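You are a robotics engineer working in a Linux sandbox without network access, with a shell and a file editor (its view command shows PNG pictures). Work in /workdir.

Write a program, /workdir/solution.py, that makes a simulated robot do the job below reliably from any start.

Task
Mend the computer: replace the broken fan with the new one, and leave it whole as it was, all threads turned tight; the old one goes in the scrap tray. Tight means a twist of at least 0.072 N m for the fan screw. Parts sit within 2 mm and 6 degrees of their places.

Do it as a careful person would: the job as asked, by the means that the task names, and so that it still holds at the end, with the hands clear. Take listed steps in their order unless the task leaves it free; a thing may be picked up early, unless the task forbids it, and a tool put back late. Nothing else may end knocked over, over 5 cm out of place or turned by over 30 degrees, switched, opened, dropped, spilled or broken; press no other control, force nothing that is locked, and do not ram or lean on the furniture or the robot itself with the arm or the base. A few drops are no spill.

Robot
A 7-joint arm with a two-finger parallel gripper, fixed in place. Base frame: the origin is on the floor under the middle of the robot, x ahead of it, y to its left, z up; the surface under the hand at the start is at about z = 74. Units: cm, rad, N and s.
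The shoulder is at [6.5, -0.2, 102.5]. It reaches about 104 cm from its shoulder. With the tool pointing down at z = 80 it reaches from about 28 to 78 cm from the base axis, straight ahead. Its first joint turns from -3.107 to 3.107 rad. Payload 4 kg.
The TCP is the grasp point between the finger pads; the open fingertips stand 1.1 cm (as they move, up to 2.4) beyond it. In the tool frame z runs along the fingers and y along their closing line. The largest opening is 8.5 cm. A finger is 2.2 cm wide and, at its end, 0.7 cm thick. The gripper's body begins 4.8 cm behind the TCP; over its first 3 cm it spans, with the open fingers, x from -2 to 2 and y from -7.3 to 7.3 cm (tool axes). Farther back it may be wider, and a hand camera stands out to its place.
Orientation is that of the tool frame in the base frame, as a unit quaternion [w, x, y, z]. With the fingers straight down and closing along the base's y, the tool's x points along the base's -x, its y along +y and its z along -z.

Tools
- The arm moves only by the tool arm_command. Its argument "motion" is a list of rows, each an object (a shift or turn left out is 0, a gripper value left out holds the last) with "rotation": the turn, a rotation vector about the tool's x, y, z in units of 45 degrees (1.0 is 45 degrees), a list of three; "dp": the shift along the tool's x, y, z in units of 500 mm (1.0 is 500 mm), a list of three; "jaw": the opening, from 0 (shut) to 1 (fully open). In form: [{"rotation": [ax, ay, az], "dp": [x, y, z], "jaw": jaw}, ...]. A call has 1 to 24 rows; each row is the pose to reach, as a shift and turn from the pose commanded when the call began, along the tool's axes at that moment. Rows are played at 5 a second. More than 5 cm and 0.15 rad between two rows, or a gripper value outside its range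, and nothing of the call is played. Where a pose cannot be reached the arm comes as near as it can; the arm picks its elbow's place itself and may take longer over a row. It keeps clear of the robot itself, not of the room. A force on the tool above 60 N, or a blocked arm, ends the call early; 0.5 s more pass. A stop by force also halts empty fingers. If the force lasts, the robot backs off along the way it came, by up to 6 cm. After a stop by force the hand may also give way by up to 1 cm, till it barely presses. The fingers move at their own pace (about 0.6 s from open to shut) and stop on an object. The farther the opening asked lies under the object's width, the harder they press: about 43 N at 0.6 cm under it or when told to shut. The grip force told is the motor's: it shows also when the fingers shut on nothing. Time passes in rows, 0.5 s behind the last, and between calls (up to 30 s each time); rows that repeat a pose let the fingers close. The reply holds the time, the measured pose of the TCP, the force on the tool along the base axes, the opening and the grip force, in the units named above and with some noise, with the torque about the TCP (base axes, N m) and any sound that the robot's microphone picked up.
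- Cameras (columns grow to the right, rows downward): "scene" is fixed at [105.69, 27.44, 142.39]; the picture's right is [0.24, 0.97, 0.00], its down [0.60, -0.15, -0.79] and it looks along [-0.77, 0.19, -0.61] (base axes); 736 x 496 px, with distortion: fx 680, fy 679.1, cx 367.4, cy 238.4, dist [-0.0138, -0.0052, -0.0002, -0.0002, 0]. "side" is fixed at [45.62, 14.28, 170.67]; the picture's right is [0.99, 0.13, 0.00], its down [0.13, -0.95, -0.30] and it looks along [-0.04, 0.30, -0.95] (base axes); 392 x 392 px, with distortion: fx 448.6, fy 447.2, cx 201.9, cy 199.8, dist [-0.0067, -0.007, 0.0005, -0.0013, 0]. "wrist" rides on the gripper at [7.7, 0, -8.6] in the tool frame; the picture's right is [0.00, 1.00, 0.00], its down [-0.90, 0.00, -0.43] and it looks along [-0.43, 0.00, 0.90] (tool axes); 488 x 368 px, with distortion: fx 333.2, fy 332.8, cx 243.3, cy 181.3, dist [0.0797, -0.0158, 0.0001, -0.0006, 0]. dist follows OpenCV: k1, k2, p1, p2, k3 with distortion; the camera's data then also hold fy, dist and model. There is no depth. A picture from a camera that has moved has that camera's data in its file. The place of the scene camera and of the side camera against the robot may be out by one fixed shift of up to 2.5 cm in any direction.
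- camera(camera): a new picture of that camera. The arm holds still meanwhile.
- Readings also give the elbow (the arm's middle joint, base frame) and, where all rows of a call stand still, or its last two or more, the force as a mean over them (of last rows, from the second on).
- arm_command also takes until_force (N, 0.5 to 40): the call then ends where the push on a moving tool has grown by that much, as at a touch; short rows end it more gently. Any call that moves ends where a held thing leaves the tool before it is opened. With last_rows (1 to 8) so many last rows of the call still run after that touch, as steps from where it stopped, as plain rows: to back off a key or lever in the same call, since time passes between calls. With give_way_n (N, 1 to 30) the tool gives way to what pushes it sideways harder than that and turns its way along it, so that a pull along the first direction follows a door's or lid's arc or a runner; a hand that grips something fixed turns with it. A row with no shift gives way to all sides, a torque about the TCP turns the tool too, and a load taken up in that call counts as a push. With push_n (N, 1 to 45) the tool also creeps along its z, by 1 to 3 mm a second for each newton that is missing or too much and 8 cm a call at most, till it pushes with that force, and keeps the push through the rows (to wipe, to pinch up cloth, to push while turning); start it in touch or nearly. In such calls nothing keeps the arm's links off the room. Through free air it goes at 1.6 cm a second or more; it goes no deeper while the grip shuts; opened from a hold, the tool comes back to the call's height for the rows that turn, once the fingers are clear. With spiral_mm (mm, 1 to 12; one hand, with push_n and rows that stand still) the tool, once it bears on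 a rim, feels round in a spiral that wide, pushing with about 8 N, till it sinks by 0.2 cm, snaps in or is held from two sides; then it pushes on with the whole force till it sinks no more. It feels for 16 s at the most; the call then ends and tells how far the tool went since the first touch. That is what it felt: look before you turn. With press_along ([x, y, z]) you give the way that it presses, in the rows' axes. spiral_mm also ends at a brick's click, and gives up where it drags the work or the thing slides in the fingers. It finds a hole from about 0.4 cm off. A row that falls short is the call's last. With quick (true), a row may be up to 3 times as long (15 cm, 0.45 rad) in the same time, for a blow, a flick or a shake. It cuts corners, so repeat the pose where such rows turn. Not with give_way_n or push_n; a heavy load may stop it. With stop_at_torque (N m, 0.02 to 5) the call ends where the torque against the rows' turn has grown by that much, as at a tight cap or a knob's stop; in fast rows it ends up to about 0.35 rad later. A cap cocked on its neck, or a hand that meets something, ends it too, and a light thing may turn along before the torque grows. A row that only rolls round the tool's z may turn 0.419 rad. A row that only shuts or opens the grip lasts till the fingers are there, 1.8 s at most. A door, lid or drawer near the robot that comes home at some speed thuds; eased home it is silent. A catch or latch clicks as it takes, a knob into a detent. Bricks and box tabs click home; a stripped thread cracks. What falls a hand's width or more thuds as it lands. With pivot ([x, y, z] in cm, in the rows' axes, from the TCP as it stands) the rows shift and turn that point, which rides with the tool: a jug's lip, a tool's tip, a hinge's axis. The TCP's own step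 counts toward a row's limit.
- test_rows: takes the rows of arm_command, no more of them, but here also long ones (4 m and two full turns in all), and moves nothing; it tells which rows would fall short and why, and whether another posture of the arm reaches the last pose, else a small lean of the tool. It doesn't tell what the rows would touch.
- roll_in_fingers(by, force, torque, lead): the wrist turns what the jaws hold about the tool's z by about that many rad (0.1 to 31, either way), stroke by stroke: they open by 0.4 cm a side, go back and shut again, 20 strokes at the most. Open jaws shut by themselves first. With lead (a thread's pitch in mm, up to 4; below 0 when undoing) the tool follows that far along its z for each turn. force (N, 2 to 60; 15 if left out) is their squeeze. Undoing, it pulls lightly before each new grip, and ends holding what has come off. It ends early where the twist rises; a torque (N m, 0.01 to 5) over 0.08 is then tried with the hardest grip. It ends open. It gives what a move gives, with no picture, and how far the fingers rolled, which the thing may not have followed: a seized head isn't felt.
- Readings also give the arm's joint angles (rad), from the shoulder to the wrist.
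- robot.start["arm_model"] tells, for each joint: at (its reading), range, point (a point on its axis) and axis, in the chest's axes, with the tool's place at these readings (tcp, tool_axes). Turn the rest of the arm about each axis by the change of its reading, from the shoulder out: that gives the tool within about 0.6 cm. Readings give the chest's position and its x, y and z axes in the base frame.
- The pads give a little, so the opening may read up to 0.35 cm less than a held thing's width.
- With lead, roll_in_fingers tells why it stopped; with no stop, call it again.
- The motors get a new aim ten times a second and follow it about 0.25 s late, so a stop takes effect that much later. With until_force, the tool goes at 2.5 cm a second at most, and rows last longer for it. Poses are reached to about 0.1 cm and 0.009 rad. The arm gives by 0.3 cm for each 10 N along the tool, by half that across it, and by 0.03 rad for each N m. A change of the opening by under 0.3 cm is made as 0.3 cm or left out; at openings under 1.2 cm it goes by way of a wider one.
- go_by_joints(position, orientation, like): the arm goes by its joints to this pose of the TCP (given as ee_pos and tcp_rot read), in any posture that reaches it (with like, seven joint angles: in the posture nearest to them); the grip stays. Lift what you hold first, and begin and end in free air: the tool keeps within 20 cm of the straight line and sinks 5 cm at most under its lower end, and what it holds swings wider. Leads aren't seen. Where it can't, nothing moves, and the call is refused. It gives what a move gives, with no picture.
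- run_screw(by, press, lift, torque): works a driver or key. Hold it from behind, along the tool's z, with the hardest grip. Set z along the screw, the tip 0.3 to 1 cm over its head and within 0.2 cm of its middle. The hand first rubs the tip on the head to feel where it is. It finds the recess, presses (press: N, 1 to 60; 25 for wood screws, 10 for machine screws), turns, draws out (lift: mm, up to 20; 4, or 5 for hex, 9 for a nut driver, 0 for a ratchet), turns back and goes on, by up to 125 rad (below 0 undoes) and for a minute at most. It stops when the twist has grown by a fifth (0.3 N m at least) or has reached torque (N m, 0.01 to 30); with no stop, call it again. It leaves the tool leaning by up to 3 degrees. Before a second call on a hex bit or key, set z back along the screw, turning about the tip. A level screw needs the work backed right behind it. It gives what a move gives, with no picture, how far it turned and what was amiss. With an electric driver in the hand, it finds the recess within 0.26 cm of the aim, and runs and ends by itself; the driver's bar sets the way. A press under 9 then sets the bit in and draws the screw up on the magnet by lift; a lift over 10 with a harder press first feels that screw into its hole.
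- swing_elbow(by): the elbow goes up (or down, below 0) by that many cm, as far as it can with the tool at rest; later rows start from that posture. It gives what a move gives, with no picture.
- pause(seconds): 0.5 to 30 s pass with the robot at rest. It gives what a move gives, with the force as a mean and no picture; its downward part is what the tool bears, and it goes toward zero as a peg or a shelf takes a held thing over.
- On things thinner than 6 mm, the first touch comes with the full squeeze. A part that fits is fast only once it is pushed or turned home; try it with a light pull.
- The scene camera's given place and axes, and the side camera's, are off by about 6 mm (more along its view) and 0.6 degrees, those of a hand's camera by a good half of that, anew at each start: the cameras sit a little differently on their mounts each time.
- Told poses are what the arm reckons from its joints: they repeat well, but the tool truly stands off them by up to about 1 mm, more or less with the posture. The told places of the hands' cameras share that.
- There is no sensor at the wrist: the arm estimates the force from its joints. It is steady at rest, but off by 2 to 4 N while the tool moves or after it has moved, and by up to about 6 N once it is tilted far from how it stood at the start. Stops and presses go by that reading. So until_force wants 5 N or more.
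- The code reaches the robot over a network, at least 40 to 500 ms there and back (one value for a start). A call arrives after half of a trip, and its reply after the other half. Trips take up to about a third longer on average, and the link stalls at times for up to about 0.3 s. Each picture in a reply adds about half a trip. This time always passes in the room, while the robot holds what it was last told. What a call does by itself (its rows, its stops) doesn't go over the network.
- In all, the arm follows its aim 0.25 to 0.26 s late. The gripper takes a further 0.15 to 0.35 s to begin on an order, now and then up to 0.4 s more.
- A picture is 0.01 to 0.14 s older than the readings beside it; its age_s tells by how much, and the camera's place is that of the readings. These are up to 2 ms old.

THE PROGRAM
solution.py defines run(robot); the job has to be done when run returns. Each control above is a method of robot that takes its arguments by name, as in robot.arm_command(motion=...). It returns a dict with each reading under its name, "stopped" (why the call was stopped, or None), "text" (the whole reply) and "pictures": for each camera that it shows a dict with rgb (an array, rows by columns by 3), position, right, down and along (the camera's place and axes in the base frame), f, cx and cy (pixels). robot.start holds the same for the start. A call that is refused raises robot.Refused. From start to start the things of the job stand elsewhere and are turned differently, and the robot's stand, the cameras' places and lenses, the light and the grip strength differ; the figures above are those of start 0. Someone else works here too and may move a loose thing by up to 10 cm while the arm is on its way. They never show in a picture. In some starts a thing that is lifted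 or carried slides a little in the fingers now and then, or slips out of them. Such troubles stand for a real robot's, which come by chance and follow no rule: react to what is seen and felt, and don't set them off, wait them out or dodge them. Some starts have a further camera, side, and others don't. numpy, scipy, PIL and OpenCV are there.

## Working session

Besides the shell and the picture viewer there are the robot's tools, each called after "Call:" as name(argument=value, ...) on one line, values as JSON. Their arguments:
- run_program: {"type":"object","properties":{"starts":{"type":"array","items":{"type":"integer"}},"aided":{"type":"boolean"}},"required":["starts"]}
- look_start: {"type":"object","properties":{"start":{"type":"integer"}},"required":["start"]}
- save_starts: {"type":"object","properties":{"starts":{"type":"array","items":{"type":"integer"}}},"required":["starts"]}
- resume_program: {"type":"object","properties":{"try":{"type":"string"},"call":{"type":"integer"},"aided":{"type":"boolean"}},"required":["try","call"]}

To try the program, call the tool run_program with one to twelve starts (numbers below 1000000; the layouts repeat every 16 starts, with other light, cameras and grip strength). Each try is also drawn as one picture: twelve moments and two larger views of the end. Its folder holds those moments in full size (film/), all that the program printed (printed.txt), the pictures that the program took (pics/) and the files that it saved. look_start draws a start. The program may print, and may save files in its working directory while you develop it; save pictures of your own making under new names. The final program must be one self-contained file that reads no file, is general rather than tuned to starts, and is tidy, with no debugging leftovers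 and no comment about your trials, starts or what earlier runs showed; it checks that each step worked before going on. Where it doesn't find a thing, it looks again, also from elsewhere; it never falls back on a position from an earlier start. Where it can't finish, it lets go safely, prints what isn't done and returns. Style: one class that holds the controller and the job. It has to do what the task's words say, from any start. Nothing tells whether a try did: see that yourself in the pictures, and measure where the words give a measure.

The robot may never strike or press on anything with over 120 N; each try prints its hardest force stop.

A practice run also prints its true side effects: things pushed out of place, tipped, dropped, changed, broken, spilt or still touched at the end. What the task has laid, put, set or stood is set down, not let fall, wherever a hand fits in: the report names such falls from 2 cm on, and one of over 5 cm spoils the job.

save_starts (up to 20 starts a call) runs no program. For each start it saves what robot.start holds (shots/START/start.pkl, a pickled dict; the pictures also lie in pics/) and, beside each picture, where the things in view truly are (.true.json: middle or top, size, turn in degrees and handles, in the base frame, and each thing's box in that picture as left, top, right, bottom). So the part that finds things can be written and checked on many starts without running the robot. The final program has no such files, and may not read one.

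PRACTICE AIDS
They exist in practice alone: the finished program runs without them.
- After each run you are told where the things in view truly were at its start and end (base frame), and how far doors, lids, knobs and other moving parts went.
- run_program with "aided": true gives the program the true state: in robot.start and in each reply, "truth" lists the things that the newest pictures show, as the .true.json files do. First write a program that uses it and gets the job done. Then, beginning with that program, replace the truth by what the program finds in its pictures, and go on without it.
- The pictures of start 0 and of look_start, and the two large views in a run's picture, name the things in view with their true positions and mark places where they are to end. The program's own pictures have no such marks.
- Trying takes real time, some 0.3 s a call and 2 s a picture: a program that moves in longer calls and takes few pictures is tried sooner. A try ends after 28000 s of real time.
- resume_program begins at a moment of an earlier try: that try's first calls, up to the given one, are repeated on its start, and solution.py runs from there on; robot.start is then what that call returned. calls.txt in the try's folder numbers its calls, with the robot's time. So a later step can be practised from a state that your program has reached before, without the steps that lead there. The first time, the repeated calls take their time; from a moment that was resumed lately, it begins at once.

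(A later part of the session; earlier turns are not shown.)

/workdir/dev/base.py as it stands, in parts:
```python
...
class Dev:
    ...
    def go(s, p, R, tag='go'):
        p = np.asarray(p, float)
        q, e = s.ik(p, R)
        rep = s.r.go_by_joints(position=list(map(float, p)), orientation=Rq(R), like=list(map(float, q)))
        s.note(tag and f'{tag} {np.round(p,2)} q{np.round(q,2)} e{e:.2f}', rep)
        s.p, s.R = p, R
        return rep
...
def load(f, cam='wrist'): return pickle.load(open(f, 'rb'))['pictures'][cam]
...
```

View /workdir/tmp/a.png

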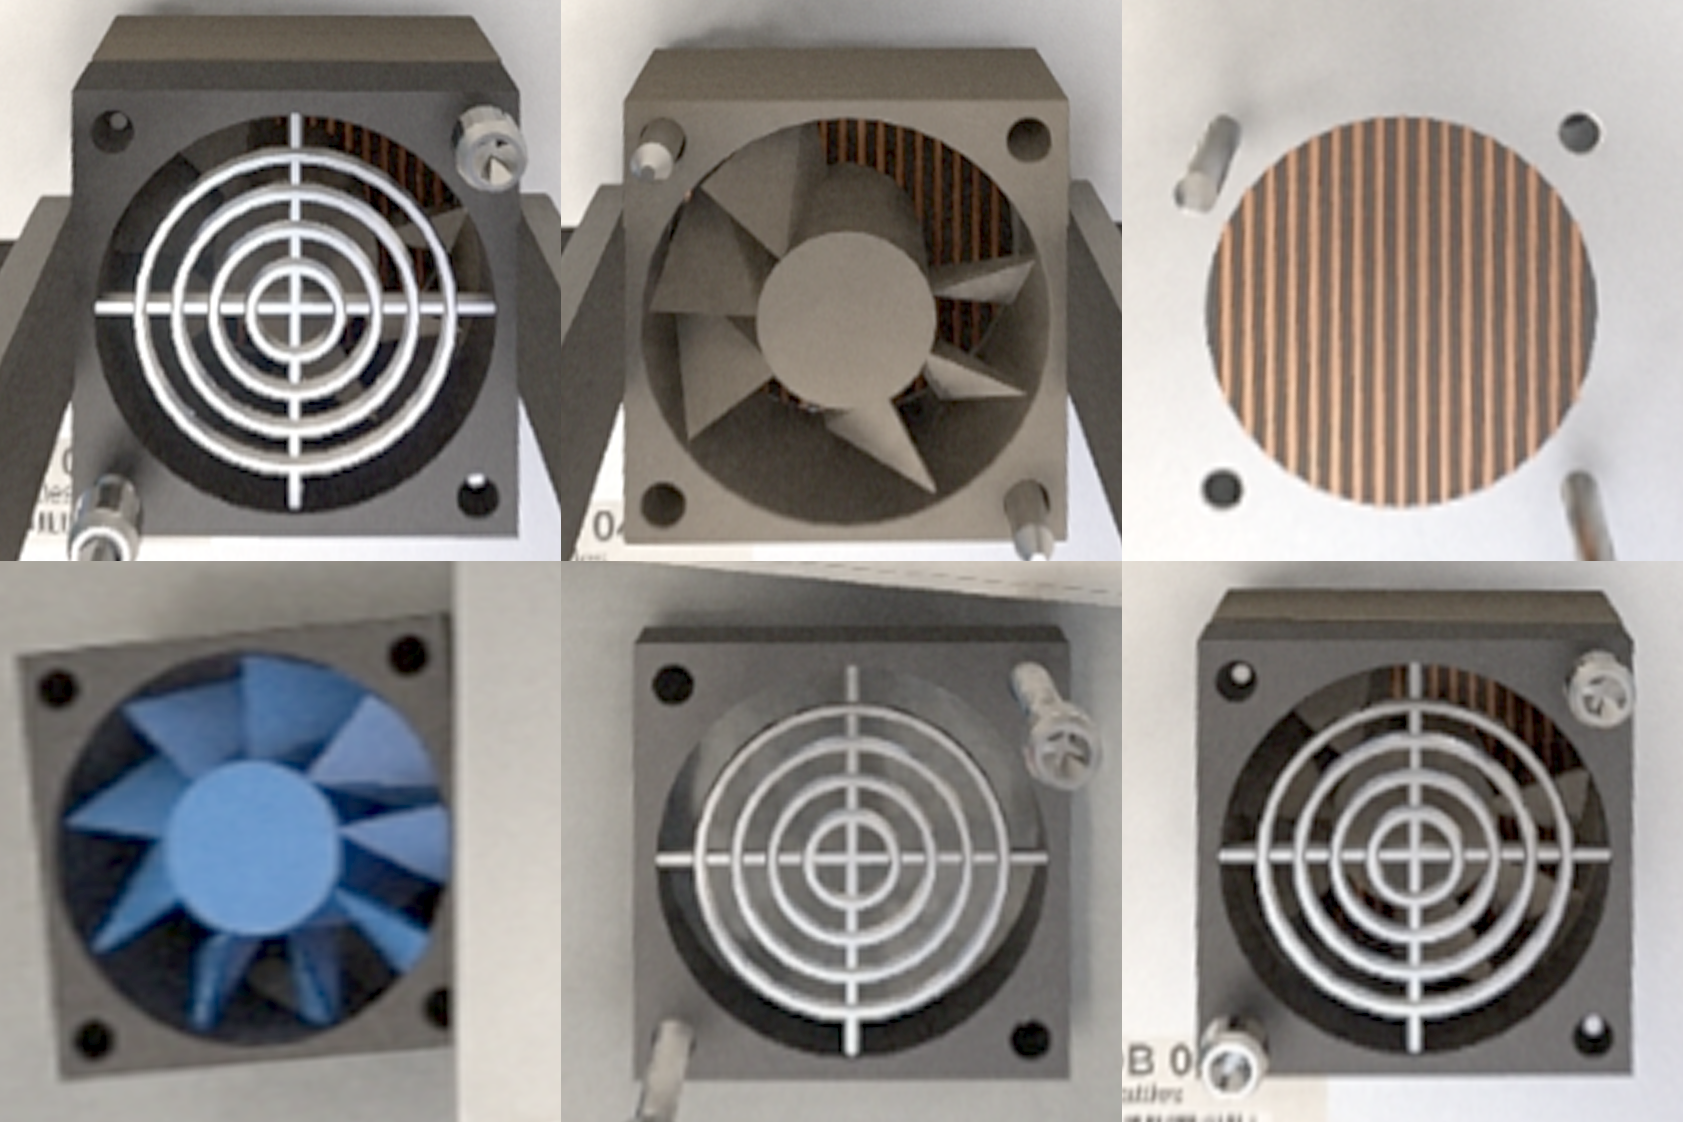

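```bash
mkdir -p /workdir/src; cd /workdir; cat > src/vision.py <<'E'
import cv2
import numpy as np
from scipy.optimize import least_squares
from scipy.spatial.transform import Rotation

QUARTER = np.pi / 2


# ---------------------------------------------------------------- frames

def frame(place=(0, 0, 0), turn=(0, 0, 0)):
    """4 x 4 pose from a place and a rotation vector."""
    pose = np.eye(4)
    pose[:3, :3] = Rotation.from_rotvec(turn).as_matrix()
    pose[:3, 3] = place
    return pose


def level(x, y, z, yaw=0.0):
    return frame((x, y, z), (0, 0, yaw))


def shifted(pose, by):
    return frame(by) @ pose


def apply(pose, points):
    return points @ pose[:3, :3].T + pose[:3, 3]


def yaw_of(pose):
    return float(np.arctan2(-pose[0, 1], pose[1, 1]))


def tilt_of(pose):
    return float(np.arccos(min(1.0, abs(pose[2, 2]))))


def wrapped(angle, period):
    return (angle + period / 2) % period - period / 2


# ---------------------------------------------------------------- shapes
# A shape is a table of edge samples: x, y, z, the edge's normal nx, ny, whether the
# picture brightens (1) or darkens (-1) along that normal or may do either (0), and
# whether the edge shows only from the side that its normal faces.

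def circle(radius, z=0.0, at=(0, 0), brighter=0, count=None):
    angle = np.linspace(0, 2 * np.pi, count or int(12 + 18 * radius), endpoint=False) + 0.1
    normal = np.c_[np.cos(angle), np.sin(angle)]
    return np.c_[at + radius * normal, np.full(len(angle), z), normal, np.tile([brighter, 0], (len(angle), 1))]


def fourfold(side):
    shapes = []
    for k in range(4):
        turn = level(0, 0, 0, k * QUARTER)[:2, :2]
        shapes.append(np.c_[side[:, :2] @ turn.T, side[:, 2], side[:, 3:5] @ turn.T, side[:, 5:]])
    return np.vstack(shapes)


def square(half, z=0.0, foot=False, corner=0.2, count=22):
    along = np.linspace(corner - half, half - corner, count)
    return fourfold(np.array([[half, y, z, 1, 0, 0, foot] for y in along], float))


def lowered(shape, by):
    return shape - [0, 0, by, 0, 0, 0, 0]


HOLE = 2.45
HOLES = fourfold(circle(0.3, at=(HOLE, HOLE), count=10))
WIRE = 0.075
WIRES = np.vstack([circle(r + side * WIRE, -0.08, brighter=-side) for r in (0.6, 1.1, 1.6, 2.1) for side in (-1, 1)]
                  + [fourfold(np.array([[x, side * WIRE, -0.1, 0, side, -1, 0]
                                        for x in (0.35, 0.85, 1.35, 1.85, 2.3, 2.45, 2.6) for side in (-1, 1)]))])
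GUARD = np.vstack([square(3.0), square(3.0, -0.8, foot=True), circle(2.7), HOLES, WIRES])
FAN = np.vstack([square(3.0), square(3.0, -1.5, foot=True), circle(2.76), circle(1.2, -0.1), HOLES])
STACK = np.vstack([GUARD, square(3.0, -2.3, foot=True)])
LID = square(6.5, count=40)
BARE = np.vstack([LID, circle(2.7, count=80), circle(0.28, at=(HOLE, HOLE)), circle(0.28, at=(-HOLE, -HOLE))])
TRAY = np.vstack([square(5.75, corner=1.2), square(5.3, corner=1.2), square(5.75, -2.2, foot=True, corner=1.2)])


# ---------------------------------------------------------------- pictures

def camera_pose(picture):
    pose = frame(picture['position'])
    pose[:3, :3] = np.c_[picture['right'], picture['down'], picture['along']]
    return pose


def make_view(picture, mount=np.eye(4)):
    """A picture with its tones compressed, and its camera's corrected pose."""
    tone = np.sqrt(picture['rgb'].astype(np.float32) / 255 + 0.01)
    return dict(picture, tone=cv2.GaussianBlur(tone, (0, 0), 0.6), pose=camera_pose(picture) @ mount)


def project(view, points):
    local = apply(np.linalg.inv(view['pose']), points)
    x, y = np.moveaxis(local[..., :2] / np.maximum(local[..., 2:], 1e-3), -1, 0)
    k1, k2, p1, p2, k3 = view.get('dist', np.zeros(5))
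    r2 = np.minimum(x * x + y * y, 2.0)
    radial = 1 + r2 * (k1 + r2 * (k2 + r2 * k3))
    u = x * radial + 2 * p1 * x * y + p2 * (r2 + 2 * x * x)
    v = y * radial + 2 * p2 * x * y + p1 * (r2 + 2 * y * y)
    return np.stack([view['f'] * u + view['cx'], view.get('fy', view['f']) * v + view['cy']], -1)


def sample(image, pixels):
    pixels = pixels.astype(np.float32)
    return cv2.remap(image, pixels[..., 0], pixels[..., 1], cv2.INTER_LINEAR, borderMode=cv2.BORDER_REPLICATE)


def inside(view, pixels, margin=3):
    size = np.array(view['rgb'].shape[1::-1])
    return np.all((pixels > margin) & (pixels < size - 1 - margin), -1)


def showing(view, shape, pose):
    """The samples of a shape that face the camera."""
    eye = apply(np.linalg.inv(pose), view['pose'][:3, 3])
    sight = eye - shape[:, :3]
    facing = np.sum(sight[:, :2] * shape[:, 3:5], 1) / np.linalg.norm(sight, axis=1)
    return shape[(shape[:, 6] == 0) | (facing > 0.1)]


def find_edges(view, shape, pose, window):
    """For each sample the nearest clear edge: sample, pixel, normal in the picture, weight."""
    shape = showing(view, shape, pose)
    flat = np.zeros(len(shape))
    at = project(view, apply(pose, shape[:, :3]))
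    out = project(view, apply(pose, shape[:, :3] + 0.02 * np.c_[shape[:, 3:5], flat])) - at
    along = project(view, apply(pose, shape[:, :3] + 0.02 * np.c_[-shape[:, 4], shape[:, 3], flat])) - at
    along /= np.linalg.norm(along, axis=1, keepdims=True) + 1e-9
    normal = along[:, ::-1] * [1, -1]
    normal *= np.sign(np.sum(normal * out, 1))[:, None]
    steps = np.arange(-window - 1, window + 1.01, 0.5)
    line = at[:, None] + steps[:, None] * normal[:, None]
    profile = sum(sample(view['tone'], line + k * along[:, None]) for k in (-1, 0, 1)) / 3
    slope = profile[:, 2:] - profile[:, :-2]
    sign = shape[:, 5:6]
    strength = np.where(sign == 0, np.sqrt(np.mean(slope ** 2, 2)), sign * slope.mean(2))
    before, middle, after = strength[:, :-2], strength[:, 1:-1], strength[:, 2:]
    steps = steps[2:-2]
    clear = np.where((middle > before) & (middle >= after) & (middle > 0), middle / (middle + 0.02), 0)
    best = np.arange(len(shape)), np.argmax(clear * np.exp(-0.5 * (steps / window) ** 2), 1)
    bend = np.minimum(before[best] - 2 * middle[best] + after[best], -1e-6)
    offset = steps[best[1]] + 0.25 * np.clip((before[best] - after[best]) / bend, -1, 1)
    seen = inside(view, at)
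    return shape[seen, :3], (at + offset[:, None] * normal)[seen], normal[seen], clear[best][seen]


def misses(view, pose, edges):
    points, pixels, normal, weight = edges
    return weight * np.sum((project(view, apply(pose, points)) - pixels) * normal, 1)


def nudged(pose, free, values):
    """The pose changed in some of x, y, z and the turns about them."""
    change = np.zeros(6)
    change[list(free)] = values
    moved = frame(change[:3] + pose[:3, 3], change[3:])
    moved[:3, :3] = moved[:3, :3] @ pose[:3, :3]
    return moved


FLAT, UPRIGHT, FREE = (0, 1, 5), (0, 1, 2, 5), range(6)


def fit(view, shape, pose, free=FLAT, windows=(5, 3, 2, 1.5)):
    """The pose at which the shape lies on the picture's edges."""
    for window in windows:
        edges = find_edges(view, shape, pose, window)
        if len(edges[0]) < 20:
            break
        found = least_squares(lambda values: misses(view, nudged(pose, free, values), edges), np.zeros(len(free)),
                              loss='cauchy', f_scale=window / 6, x_scale='jac', max_nfev=12)
        pose = nudged(pose, free, found.x)
    return pose


def support(view, shape, pose):
    """The share of the shape's samples that lie on a clear edge."""
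    points, pixels, _, weight = find_edges(view, shape, pose, 2)
    near = np.linalg.norm(project(view, apply(pose, points)) - pixels, axis=1) < 0.8
    return float(np.sum(near & (weight > 0.3)) / len(showing(view, shape, pose)))


def plan(view, plane, reach, grain):
    """The picture as seen square onto a plane, and where it holds anything."""
    steps = np.arange(-round(reach / grain), round(reach / grain) + 1) * grain
    x, y = np.meshgrid(steps, steps)
    pixels = project(view, apply(plane, np.stack([x, y, 0 * x], -1)))
    return sample(view['tone'], pixels), inside(view, pixels)


def edge_field(view, plane, reach, grain):
    """Edge directions on a plane, as doubled angles whose length saturates with contrast."""
    top, valid = plan(view, plane, reach, grain / 2)
    top = cv2.GaussianBlur(top, (0, 0), 1.0)
    slope = cv2.Sobel(top, -1, 1, 0) / 8 + 1j * cv2.Sobel(top, -1, 0, 1) / 8
    field = valid * np.sum(slope ** 2, 2) / (np.sum(np.abs(slope) ** 2, 2) + 3e-4)
    return [cv2.GaussianBlur(part.astype(np.float32), (0, 0), 1.0)[::2, ::2] for part in (field.real, field.imag)]


def sweep(view, shape, plane, reach, grain, count=4, period=QUARTER):
    """The likeliest poses of a shape on a plane, within reach of the plane's origin: (score, pose)."""
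    shape = shape[shape[:, 6] == 0]
    half = int(np.linalg.norm(shape[:, :2], axis=1).max() / grain) + 2
    heights = np.round(shape[:, 2] * 2) / 2
    layers = [(shape[heights == h], edge_field(view, plane @ frame((0, 0, shape[heights == h, 2].mean())),
                                               reach + half * grain, grain)) for h in np.unique(heights)]
    yaws = np.linspace(0, period, int(period * half / 1.6) + 1, endpoint=False)
    scores = []
    for yaw in yaws:
        score = 0
        for samples, fields in layers:
            spot = (samples[:, 0] + 1j * samples[:, 1]) * np.exp(1j * yaw) / grain
            kernel = np.zeros((2 * half + 1,) * 2, np.complex64)
            np.add.at(kernel, (np.rint(spot.imag).astype(int) + half, np.rint(spot.real).astype(int) + half),
                      ((samples[:, 3] + 1j * samples[:, 4]) * np.exp(1j * yaw)) ** 2)
            for field, part in zip(fields, (kernel.real, kernel.imag)):
                score = score + cv2.matchTemplate(field, np.ascontiguousarray(part), cv2.TM_CCORR)
        scores.append(score / len(shape))
    best, which = np.max(scores, 0), np.argmax(scores, 0)
    found = []
    for _ in range(count):
        row, column = np.unravel_index(np.argmax(best), best.shape)
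        x, y = (np.array([column, row]) - len(best) // 2) * grain
        found.append((float(best[row, column]), plane @ level(x, y, 0, yaws[which[row, column]])))
        cv2.circle(best, (int(column), int(row)), int(1.5 / grain), -1.0, -1)
    return found


def colour(view, pose, radius):
    """Median red, green and blue of a disc round a pose's origin."""
    points = np.vstack([circle(radius * share, count=24)[:, :3] for share in (0.4, 0.7, 1.0)])
    return np.median(sample(view['rgb'], project(view, apply(pose, points))[None])[0], 0) + 1.0
E
cat > dev/vt.py <<'E'
import sys, pickle, json, glob, os, time
sys.path.insert(0, '/workdir/src')
from vision import *
def loadp(f, cam='wrist'):
    if f.endswith('.pkl'): return pickle.load(open(f, 'rb'))['pictures'][cam]
    d = json.load(open(f[:-4] + '.json')); d = {k: (np.array(v) if isinstance(v, list) else v) for k, v in d.items()}
    d['rgb'] = cv2.imread(f)[:, :, ::-1].copy(); return d
def draw(view, items, sc=2):
    im = cv2.resize(view['rgb'][:, :, ::-1], None, fx=sc, fy=sc, interpolation=cv2.INTER_CUBIC)
    for shape, pose in items:
        for u in project(view, apply(pose, showing(view, shape, pose)[:, :3])):
            if np.abs(u).max() < 3000: cv2.circle(im, tuple(int(round(x * 8)) for x in (u + .5) * sc - .5), 8, (0, 255, 0), -1, cv2.LINE_AA, 3)
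    return im
def ps(p): return '(%.3f %.3f %.3f y%.2f t%.2f)' % (*p[:3, 3], np.degrees(yaw_of(p)), np.degrees(tilt_of(p)))
E
ls runs/010_start2/pics | head -5; cat runs/010_start2/pics/$(ls runs/010_start2/pics | grep json | head -1) | head -c 900
cat > dev/t1.py <<'E'
from vt import *
COMP = np.vstack([STACK, lowered(LID, 2.3)])
for run, C in (('005_start2', (40, 37.9)), ('003_start0', (55, 42.9))):
    vs = [make_view(loadp(f)) for f in sorted(glob.glob(f'runs/{run}/cal*.pkl'))]
    ims = []; poses = []
    for v in vs:
        t = time.time()
        c = sweep(v, GUARD, level(*C, 80.7), 5, 0.1)
        t1 = time.time()
        p = fit(v, COMP, c[0][1], FREE, (6, 4, 3, 2, 1.5))
        print([round(s, 2) for s, _ in c], ps(c[0][1]), ps(p), round(support(v, GUARD, p), 2), round(support(v, lowered(LID, 2.3), p), 2), 'cam', np.round(v['pose'][:3, 3], 1), '%.2f %.2f' % (t1 - t, time.time() - t1))
        ims.append(draw(v, [(COMP, p)])); poses.append(p)
    cv2.imwrite(f'tmp/{run}.png', np.vstack([np.hstack(ims[:2]), np.hstack(ims[2:4])]))
E
python dev/t1.py
```

```text
193_wrist.json
193_wrist.png
195_wrist.json
195_wrist.png
198_wrist.json
{"position": [40.15, 45.7, 91.23], "right": [1.0, 0.0009, -0.0057], "down": [0.0033, -0.9032, 0.4291], "along": [-0.0047, -0.4291, -0.9032], "f": 333.2, "cx": 243.3, "cy": 181.3, "fy": 332.8, "dist": [0.0797, -0.0158, 0.0001, -0.0006, 0], "model": "radial", "age_s": 0.022}[0.56, 0.1, 0.1, 0.09] (40.400 38.000 80.700 y-0.00 t0.00) (40.090 37.975 81.249 y-0.06 t0.61) 0.91 0.99 cam [32.4 38.  94.6] 0.09 0.06
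[0.61, 0.11, 0.11, 0.1] (40.200 37.700 80.700 y-0.00 t0.00) (40.175 37.941 81.189 y-0.01 t0.46) 0.83 0.94 cam [40.  45.7 94.6] 0.08 0.05
[0.55, 0.1, 0.1, 0.09] (39.900 37.800 80.700 y-0.00 t0.00) (40.165 37.822 81.221 y-0.09 t0.53) 0.84 0.96 cam [47.7 38.  94.6] 0.07 0.06
[0.54, 0.11, 0.1, 0.1] (40.100 38.100 80.700 y-0.00 t0.00) (40.070 37.884 81.223 y0.00 t0.43) 0.84 0.96 cam [40.1 30.3 94.6] 0.07 0.06
[0.75, 0.12, 0.12, 0.11] (55.100 42.200 80.700 y-0.00 t0.00) (55.106 42.208 80.703 y-0.21 t0.04) 0.82 0.99 cam [55.  50.5 94.6] 0.07 0.05
[0.65, 0.1, 0.09, 0.09] (54.400 42.700 80.700 y-0.00 t0.00) (54.423 42.735 80.693 y-0.25 t0.27) 0.79 0.93 cam [62.7 42.8 94.6] 0.07 0.05
[0.65, 0.1, 0.1, 0.1] (55.000 43.500 80.700 y-0.00 t0.00) (54.964 43.450 80.735 y-0.35 t0.14) 0.86 0.82 cam [55.1 35.1 94.5] 0.07 0.05
[0.7, 0.11, 0.1, 0.1] (55.700 42.900 80.700 y-0.00 t0.00) (55.657 42.897 80.711 y-0.27 t0.11) 0.88 1.0 cam [47.3 42.8 94.6] 0.07 0.05
```

View /workdir/tmp/005_start2.png

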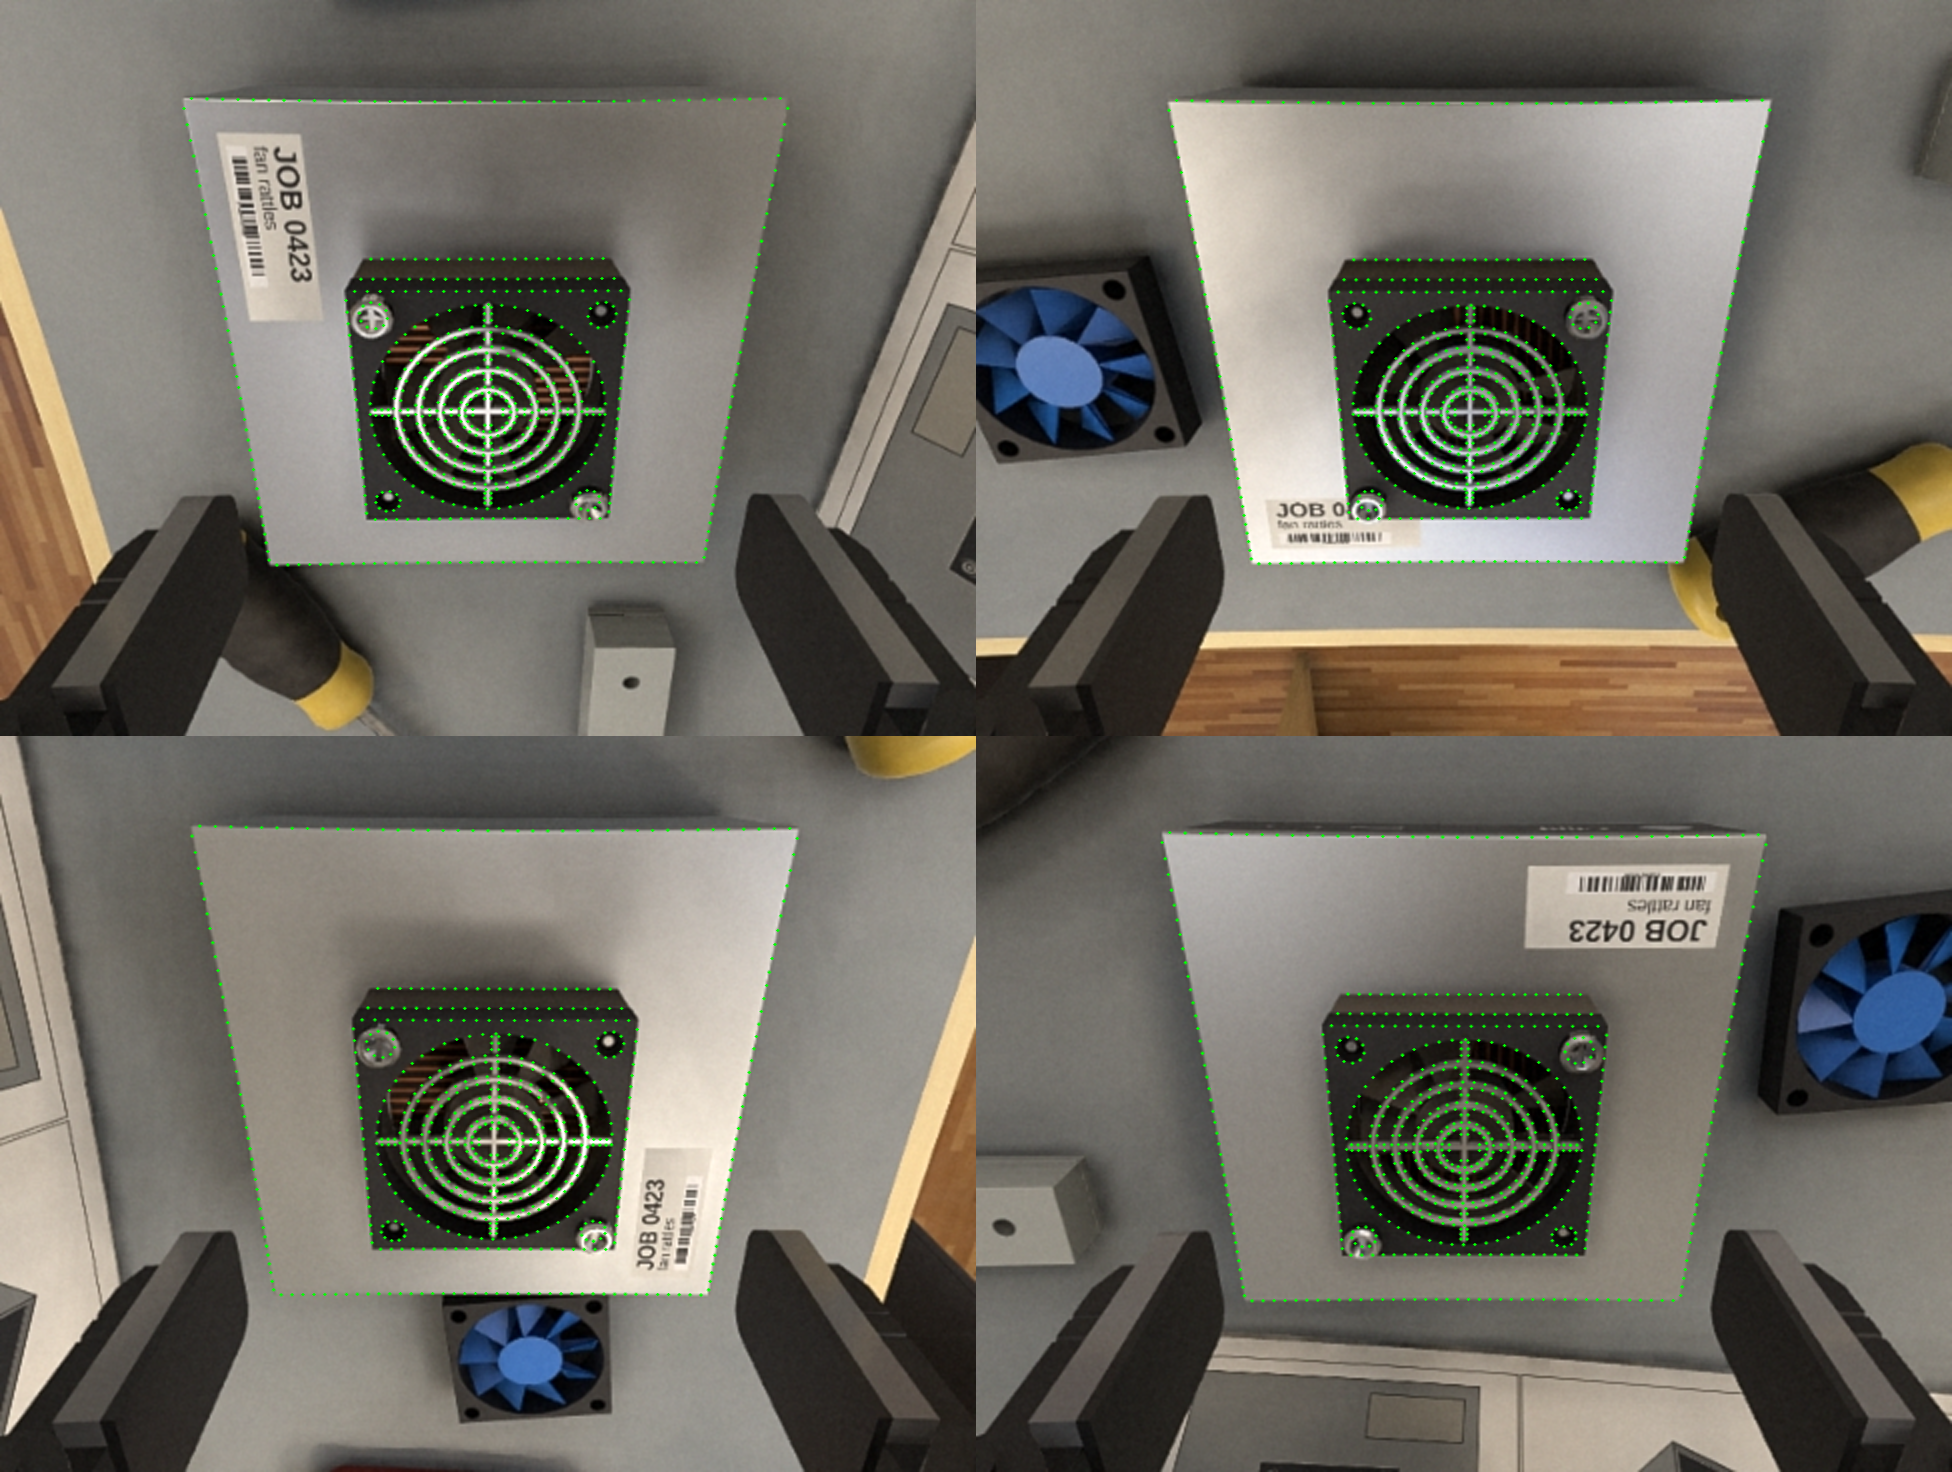

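```bash
cd /workdir; cat >> src/vision.py <<'E'


def calibrate(pictures, shape, poses, height):
    """The correction of the wrist camera's mount that makes several pictures of one level shape agree."""
    values = np.r_[np.zeros(6), np.mean([pose[:2, 3] for pose in poses], 0), yaw_of(poses[0])]
    views = [make_view(picture) for picture in pictures]
    edges = [find_edges(view, shape, pose, 1.5) for view, pose in zip(views, poses)]

    def errors(values):
        mount, pose = frame(values[:3], values[3:6]), level(values[6], values[7], height, values[8])
        found = [misses(dict(view, pose=view['pose'] @ mount), pose, seen) for view, seen in zip(views, edges)]
        return np.concatenate(found + [values[:3], 100 * values[3:6]])

    values = least_squares(errors, values, x_scale='jac').x
    values = least_squares(errors, values, x_scale='jac', loss='cauchy', f_scale=0.3).x
    return frame(values[:3], values[3:6]), float(np.median(np.abs(errors(values))))
E
cat > dev/t2.py <<'E'
from vt import *
COMP = np.vstack([STACK, lowered(LID, 2.3)])
def group(name, vs, poses, make, p0):
    E = [find_edges(v, make(*p0), p, 2) for v, p in zip(vs, poses)]
    idx = []
    for v, p, e in zip(vs, poses, E):
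        s = make(*p0); idx.append([np.argmin(np.abs(s[:, :3] - q).sum(1)) for q in e[0]])
    def res(x): return np.concatenate([misses(v, p, (make(*x)[i, :3],) + e[1:]) for v, p, e, i in zip(vs, poses, E, idx)])
    r = least_squares(res, p0, loss='cauchy', f_scale=0.3)
    print('  %-8s' % name, np.round(r.x, 3), 'med %.2f' % np.median(np.abs(r.fun)), 'w %.2f' % np.mean(np.concatenate([e[3] for e in E])))
if __name__ == '__main__':
  for run, C in (('005_start2', (40, 37.9)), ('003_start0', (55, 42.9))):
    pics = [loadp(f) for f in sorted(glob.glob(f'runs/{run}/cal*.pkl'))]
    vs = [make_view(p) for p in pics]
    poses = [fit(v, COMP, sweep(v, GUARD, level(*C, 80.7), 5, 0.1)[0][1], FREE, (6, 4, 3, 2, 1.5)) for v in vs]
    M, e = calibrate(pics, COMP, poses, 80.7)
    print(run, np.round(M[:3, 3], 3), np.round(np.degrees(Rotation.from_matrix(M[:3, :3]).as_rotvec()), 2), e)
    pickle.dump(M, open(f'tmp/M_{run[4:]}.pkl', 'wb'))
    vs = [make_view(p, M) for p in pics]
    poses = []
    for v in vs:
        p = fit(v, COMP, sweep(v, GUARD, level(*C, 80.7), 5, 0.1)[0][1])
        print(ps(p), 'guard', ps(fit(v, GUARD, p, UPRIGHT)), 'free', ps(fit(v, GUARD, p, FREE)), 'lid', ps(fit(v, lowered(LID, 2.3), p, UPRIGHT)))
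        poses.append(p)
    group('lid', vs, poses, lambda h, z: square(h, z, count=40), (6.5, -2.3))
    group('top', vs, poses, lambda h, z: square(h, z), (3, 0))
    group('bore', vs, poses, lambda r, z: circle(r, z, count=60), (2.7, 0))
    group('holes', vs, poses, lambda r, h: np.vstack([circle(r, 0, at=(h, -h), count=16), circle(r, 0, at=(-h, h), count=16)]), (.3, 2.45))
    for r0 in (0.6, 1.1, 1.6, 2.1):
        group('ring', vs, poses, lambda r, z, w: np.vstack([circle(r + s * w, z, brighter=-s, count=40) for s in (-1, 1)]), (r0, -0.08, 0.075))
    group('cross', vs, poses, lambda z, w: fourfold(np.array([[x, s * w, z, 0, s, -1, 0] for x in (0.35, 0.85, 1.35, 1.85, 2.3, 2.45, 2.6) for s in (-1, 1)])), (-0.1, 0.075))
E
python dev/t2.py
```

```text
005_start2 [-1.651 -0.133  0.579] [ -0.34   5.19 -10.03] 0.2623274956962215
(40.147 37.920 80.700 y11.25 t0.00) guard (40.133 37.918 80.742 y11.27 t0.00) free (40.135 37.917 80.741 y11.25 t0.24) lid (40.136 37.916 80.706 y11.23 t0.00)
(40.122 37.931 80.700 y11.22 t0.00) guard (40.123 37.924 80.684 y11.30 t0.00) free (40.123 37.927 80.691 y11.27 t0.23) lid (40.118 37.914 80.661 y11.30 t0.00)
(40.142 37.910 80.700 y11.21 t0.00) guard (40.142 37.909 80.703 y11.28 t0.00) free (40.146 37.910 80.716 y11.32 t0.25) lid (40.143 37.913 80.683 y11.19 t0.00)
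(40.130 37.931 80.700 y11.30 t0.00) guard (40.131 37.925 80.724 y11.18 t0.00) free (40.130 37.931 80.706 y11.21 t0.33) lid (40.128 37.926 80.692 y11.32 t0.00)
  lid      [ 6.502 -2.317] med 0.14 w 0.79
  top      [ 3.008 -0.013] med 0.12 w 0.79
  bore     [ 2.693 -0.014] med 0.10 w 0.79
  holes    [0.278 2.46 ] med 0.14 w 0.82
  ring     [ 0.6   -0.042  0.073] med 0.16 w 0.87
  ring     [ 1.103 -0.042  0.075] med 0.16 w 0.89
  ring     [ 1.607 -0.074  0.087] med 0.30 w 0.89
  ring     [ 2.101 -0.032  0.075] med 0.17 w 0.90
  cross    [-0.124  0.076] med 0.16 w 0.90
003_start0 [-0.076 -0.572 -0.252] [-0.04  0.01  0.03] 0.2599676639171987
(55.029 42.826 80.700 y-0.24 t0.00) guard (55.028 42.828 80.715 y-0.24 t0.00) free (55.028 42.830 80.718 y-0.24 t0.09) lid (55.029 42.821 80.684 y-0.23 t0.00)
(55.049 42.811 80.700 y-0.28 t0.00) guard (55.046 42.810 80.703 y-0.19 t0.00) free (55.044 42.810 80.697 y-0.20 t0.14) lid (55.048 42.809 80.650 y-0.28 t0.00)
(55.037 42.844 80.700 y-0.41 t0.00) guard (55.040 42.829 80.739 y-0.43 t0.00) free (55.040 42.831 80.734 y-0.40 t0.18) lid (55.032 42.819 80.721 y-0.23 t0.00)
(55.038 42.821 80.700 y-0.29 t0.00) guard (55.038 42.820 80.711 y-0.20 t0.00) free (55.036 42.820 80.715 y-0.19 t0.11) lid (55.038 42.822 80.684 y-0.30 t0.00)
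  lid      [ 6.501 -2.321] med 0.14 w 0.74
  top      [ 3.015 -0.02 ] med 0.15 w 0.80
  bore     [ 2.693 -0.013] med 0.10 w 0.78
  holes    [0.274 2.462] med 0.14 w 0.82
  ring     [ 0.6   -0.039  0.079] med 0.16 w 0.86
  ring     [ 1.104 -0.046  0.082] med 0.18 w 0.88
  ring     [ 1.609 -0.085  0.099] med 0.25 w 0.89
  ring     [ 2.101 -0.032  0.082] med 0.21 w 0.90
  cross    [-0.12   0.079] med 0.15 w 0.89
```

```bash
cd /workdir; python - <<'E'
s=open('src/vision.py').read()
s=s.replace("return np.concatenate(found + [values[:3], 100 * values[3:6]])","return np.concatenate(found + [[1e4 * values[3:6] @ views[0]['pose'][2, :3]]])")
s=s.replace("circle(0.3, at=(HOLE, HOLE), count=10)","circle(0.278, at=(HOLE, HOLE), count=10)").replace("side * WIRE, -0.08, brighter","side * WIRE, -0.04, brighter").replace("side * WIRE, -0.1, 0, side","side * WIRE, -0.12, 0, side").replace("WIRE = 0.075","WIRE = 0.077")
open('src/vision.py','w').write(s)
E
python dev/t2.py | grep -v '^  '; cat > dev/t3.py <<'E'
from t2 import *
M = pickle.load(open('tmp/M_start2.pkl', 'rb'))
V = lambda n, r='010': make_view(loadp(f'runs/{r}_start2/{n}.pkl'), M)
ims = []
def go(n, shape, x, y, z, r='010', reach=4, free=FLAT):
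    v = V(n, r); c = sweep(v, shape, level(x, y, z), reach, 0.1); p = fit(v, shape, c[0][1], free)
    print(n, [round(s, 2) for s, _ in c], ps(p), 'sup %.2f' % support(v, shape, p), 'free', ps(fit(v, shape, p, FREE)), colour(v, p, 1.0))
    ims.append(draw(v, [(shape, p)], 1.5)); return v, p
a = [go(n, BARE, 40, 38, 78.4) for n in ('bare1', 'bare2', 'bare3')]
vs, poses = zip(*a)
group('vent', vs, poses, lambda r, z: circle(r, z, count=80), (2.7, 0))
group('holes', vs, poses, lambda r, h: np.vstack([circle(r, 0, at=(h, h), count=16), circle(r, 0, at=(-h, -h), count=16)]), (.3, 2.45))
a = [go('old1', np.vstack([FAN, lowered(LID, 1.5)]), 40, 38, 79.9), go('old2', FAN, 40, 38, 79.9)]
vs, poses = zip(*a)
group('bore', vs, poses, lambda r, z: circle(r, z, count=60), (2.76, 0))
group('hub', vs, poses, lambda r, z: circle(r, z, count=60), (1.2, -.1))
group('holes', vs, poses, lambda r, h: fourfold(circle(r, 0, at=(h, h), count=16)), (.3, 2.45))
a = [go(n, FAN, 27.7, 36.4, 75.5) for n in ('bare1', 'bare2', 'old1')]
vs, poses = zip(*a)
group('bore', vs, poses, lambda r, z: circle(r, z, count=60), (2.76, 0))
group('hub', vs, poses, lambda r, z: circle(r, z, count=60), (1.2, -.1))
go('old3', FAN, 40, 38, 83.9, free=FREE)
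go('parked', GUARD, 27, 48, 74.8)
go('old5', TRAY, 14, 40, 76.2)
go('old5', FAN, 14, 40, 75.9)
go('g1', GUARD, 40, 38, 81.7, '009', free=FREE)
go('g2', GUARD, 40, 38, 84.7, '009', free=FREE)
go('holdguard', GUARD, 40, 38, 80.7, '009', free=FREE)
cv2.imwrite('tmp/a.png', np.vstack([np.hstack(ims[i:i+3]) for i in (0, 6, 9, 12)]))
E
python dev/t3.py
```

```text
005_start2 [-0.139 -0.275  0.501] [-0.32  0.29  0.14] 0.22430699562563486
(40.131 37.910 80.700 y-0.04 t0.00) guard (40.115 37.912 80.732 y-0.02 t0.00) free (40.117 37.912 80.729 y-0.03 t0.09) lid (40.123 37.907 80.703 y-0.05 t0.00)
(40.110 37.915 80.700 y-0.06 t0.00) guard (40.109 37.914 80.696 y-0.02 t0.00) free (40.109 37.914 80.696 y-0.03 t0.08) lid (40.106 37.898 80.659 y-0.00 t0.00)
(40.129 37.887 80.700 y-0.06 t0.00) guard (40.132 37.886 80.707 y0.03 t0.00) free (40.133 37.886 80.711 y0.01 t0.14) lid (40.129 37.890 80.684 y-0.10 t0.00)
(40.133 37.917 80.700 y0.00 t0.00) guard (40.133 37.915 80.705 y-0.07 t0.00) free (40.133 37.924 80.687 y-0.01 t0.52) lid (40.132 37.917 80.690 y0.02 t0.00)
003_start0 [-0.077 -0.549 -0.253] [0.03 0.01 0.  ] 0.22817538790409994
(55.028 42.824 80.700 y-0.21 t0.00) guard (55.028 42.833 80.724 y-0.22 t0.00) free (55.028 42.830 80.718 y-0.20 t0.17) lid (55.029 42.821 80.684 y-0.22 t0.00)
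(55.046 42.810 80.700 y-0.26 t0.00) guard (55.050 42.809 80.710 y-0.18 t0.00) free (55.042 42.809 80.692 y-0.22 t0.35) lid (55.046 42.809 80.650 y-0.26 t0.00)
(55.038 42.845 80.700 y-0.37 t0.00) guard (55.040 42.825 80.742 y-0.40 t0.00) free (55.041 42.832 80.728 y-0.34 t0.31) lid (55.031 42.823 80.715 y-0.23 t0.00)
(55.038 42.821 80.700 y-0.27 t0.00) guard (55.034 42.821 80.711 y-0.24 t0.00) free (55.034 42.820 80.710 y-0.23 t0.09) lid (55.039 42.822 80.683 y-0.27 t0.00)
bare1 [0.79, 0.26, 0.25, 0.24] (39.930 37.683 78.400 y-0.11 t0.00) sup 0.84 free (39.932 37.668 78.366 y-0.11 t0.21) [115.   81.5  60.5]
bare2 [0.73, 0.25, 0.24, 0.23] (39.952 37.680 78.400 y-0.13 t0.00) sup 0.89 free (39.954 37.677 78.400 y-0.16 t0.15) [108.   71.5  45.5]
bare3 [0.69, 0.22, 0.21, 0.2] (39.956 37.697 78.400 y-0.35 t0.00) sup 0.78 free (39.932 37.702 78.374 y-0.24 t0.24) [86.5 62.  47. ]
  vent     [2.697 0.005] med 0.12 w 0.87
  holes    [0.268 2.457] med 0.15 w 0.90
old1 [0.83, 0.3, 0.27, 0.27] (39.921 37.729 79.900 y-0.16 t0.00) sup 0.84 free (39.930 37.710 79.843 y-0.18 t0.52) [118.  103.5  87. ]
old2 [0.73, 0.2, 0.18, 0.17] (39.969 37.751 79.900 y-0.09 t0.00) sup 0.78 free (39.969 37.737 79.880 y-0.07 t0.10) [103.  91.  78.]
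  bore     [ 2.755 -0.005] med 0.13 w 0.84
  hub      [ 1.212 -0.03 ] med 0.18 w 0.82
  holes    [0.301 2.46 ] med 0.24 w 0.81
bare1 [0.58, 0.23, 0.18, 0.17] (27.723 36.391 75.500 y5.34 t0.00) sup 0.69 free (27.745 36.413 75.557 y5.05 t0.76) [109. 146. 207.]
bare2 [0.77, 0.22, 0.2, 0.18] (27.723 36.385 75.500 y5.32 t0.00) sup 0.77 free (27.763 36.390 75.542 y5.35 t0.32) [ 64. 111. 174.]
old1 [0.71, 0.27, 0.2, 0.16] (27.715 36.394 75.500 y5.44 t0.00) sup 0.83 free (27.692 36.371 75.458 y5.39 t0.17) [108. 141. 197.]
  bore     [ 2.763 -0.015] med 0.10 w 0.81
  hub      [ 1.219 -0.042] med 0.13 w 0.86
old3 [0.66, 0.19, 0.19, 0.18] (40.122 37.730 83.864 y-0.01 t0.05) sup 0.83 free (40.122 37.730 83.864 y-0.00 t0.05) [95.  84.  71.5]
parked [0.68, 0.11, 0.11, 0.09] (27.089 47.936 74.800 y0.04 t0.00) sup 0.93 free (27.090 47.955 74.833 y-0.02 t0.30) [77.  75.5 72.5]
old5 [0.74, 0.47, 0.41, 0.39] (14.384 40.002 76.200 y84.79 t0.00) sup 0.72 free (14.371 39.996 76.158 y84.83 t0.39) [157. 136. 111.]
old5 [0.85, 0.29, 0.25, 0.22] (14.278 39.614 75.900 y85.09 t0.00) sup 0.96 free (14.279 39.602 75.868 y85.02 t0.49) [157. 136. 111.]
g1 [0.61, 0.12, 0.11, 0.1] (40.145 37.873 81.736 y-0.06 t0.31) sup 0.83 free (40.145 37.873 81.736 y-0.06 t0.32) [72.5 69.  67. ]
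g2 [0.52, 0.13, 0.13, 0.12] (40.126 37.850 84.706 y-0.13 t0.22) sup 0.68 free (40.125 37.849 84.705 y-0.12 t0.22) [162.5 159.5 157. ]
holdguard [0.68, 0.11, 0.1, 0.1] (40.119 37.888 80.769 y-0.10 t0.32) sup 0.84 free (40.119 37.887 80.767 y-0.10 t0.33) [85.5 83.  75.5]
```

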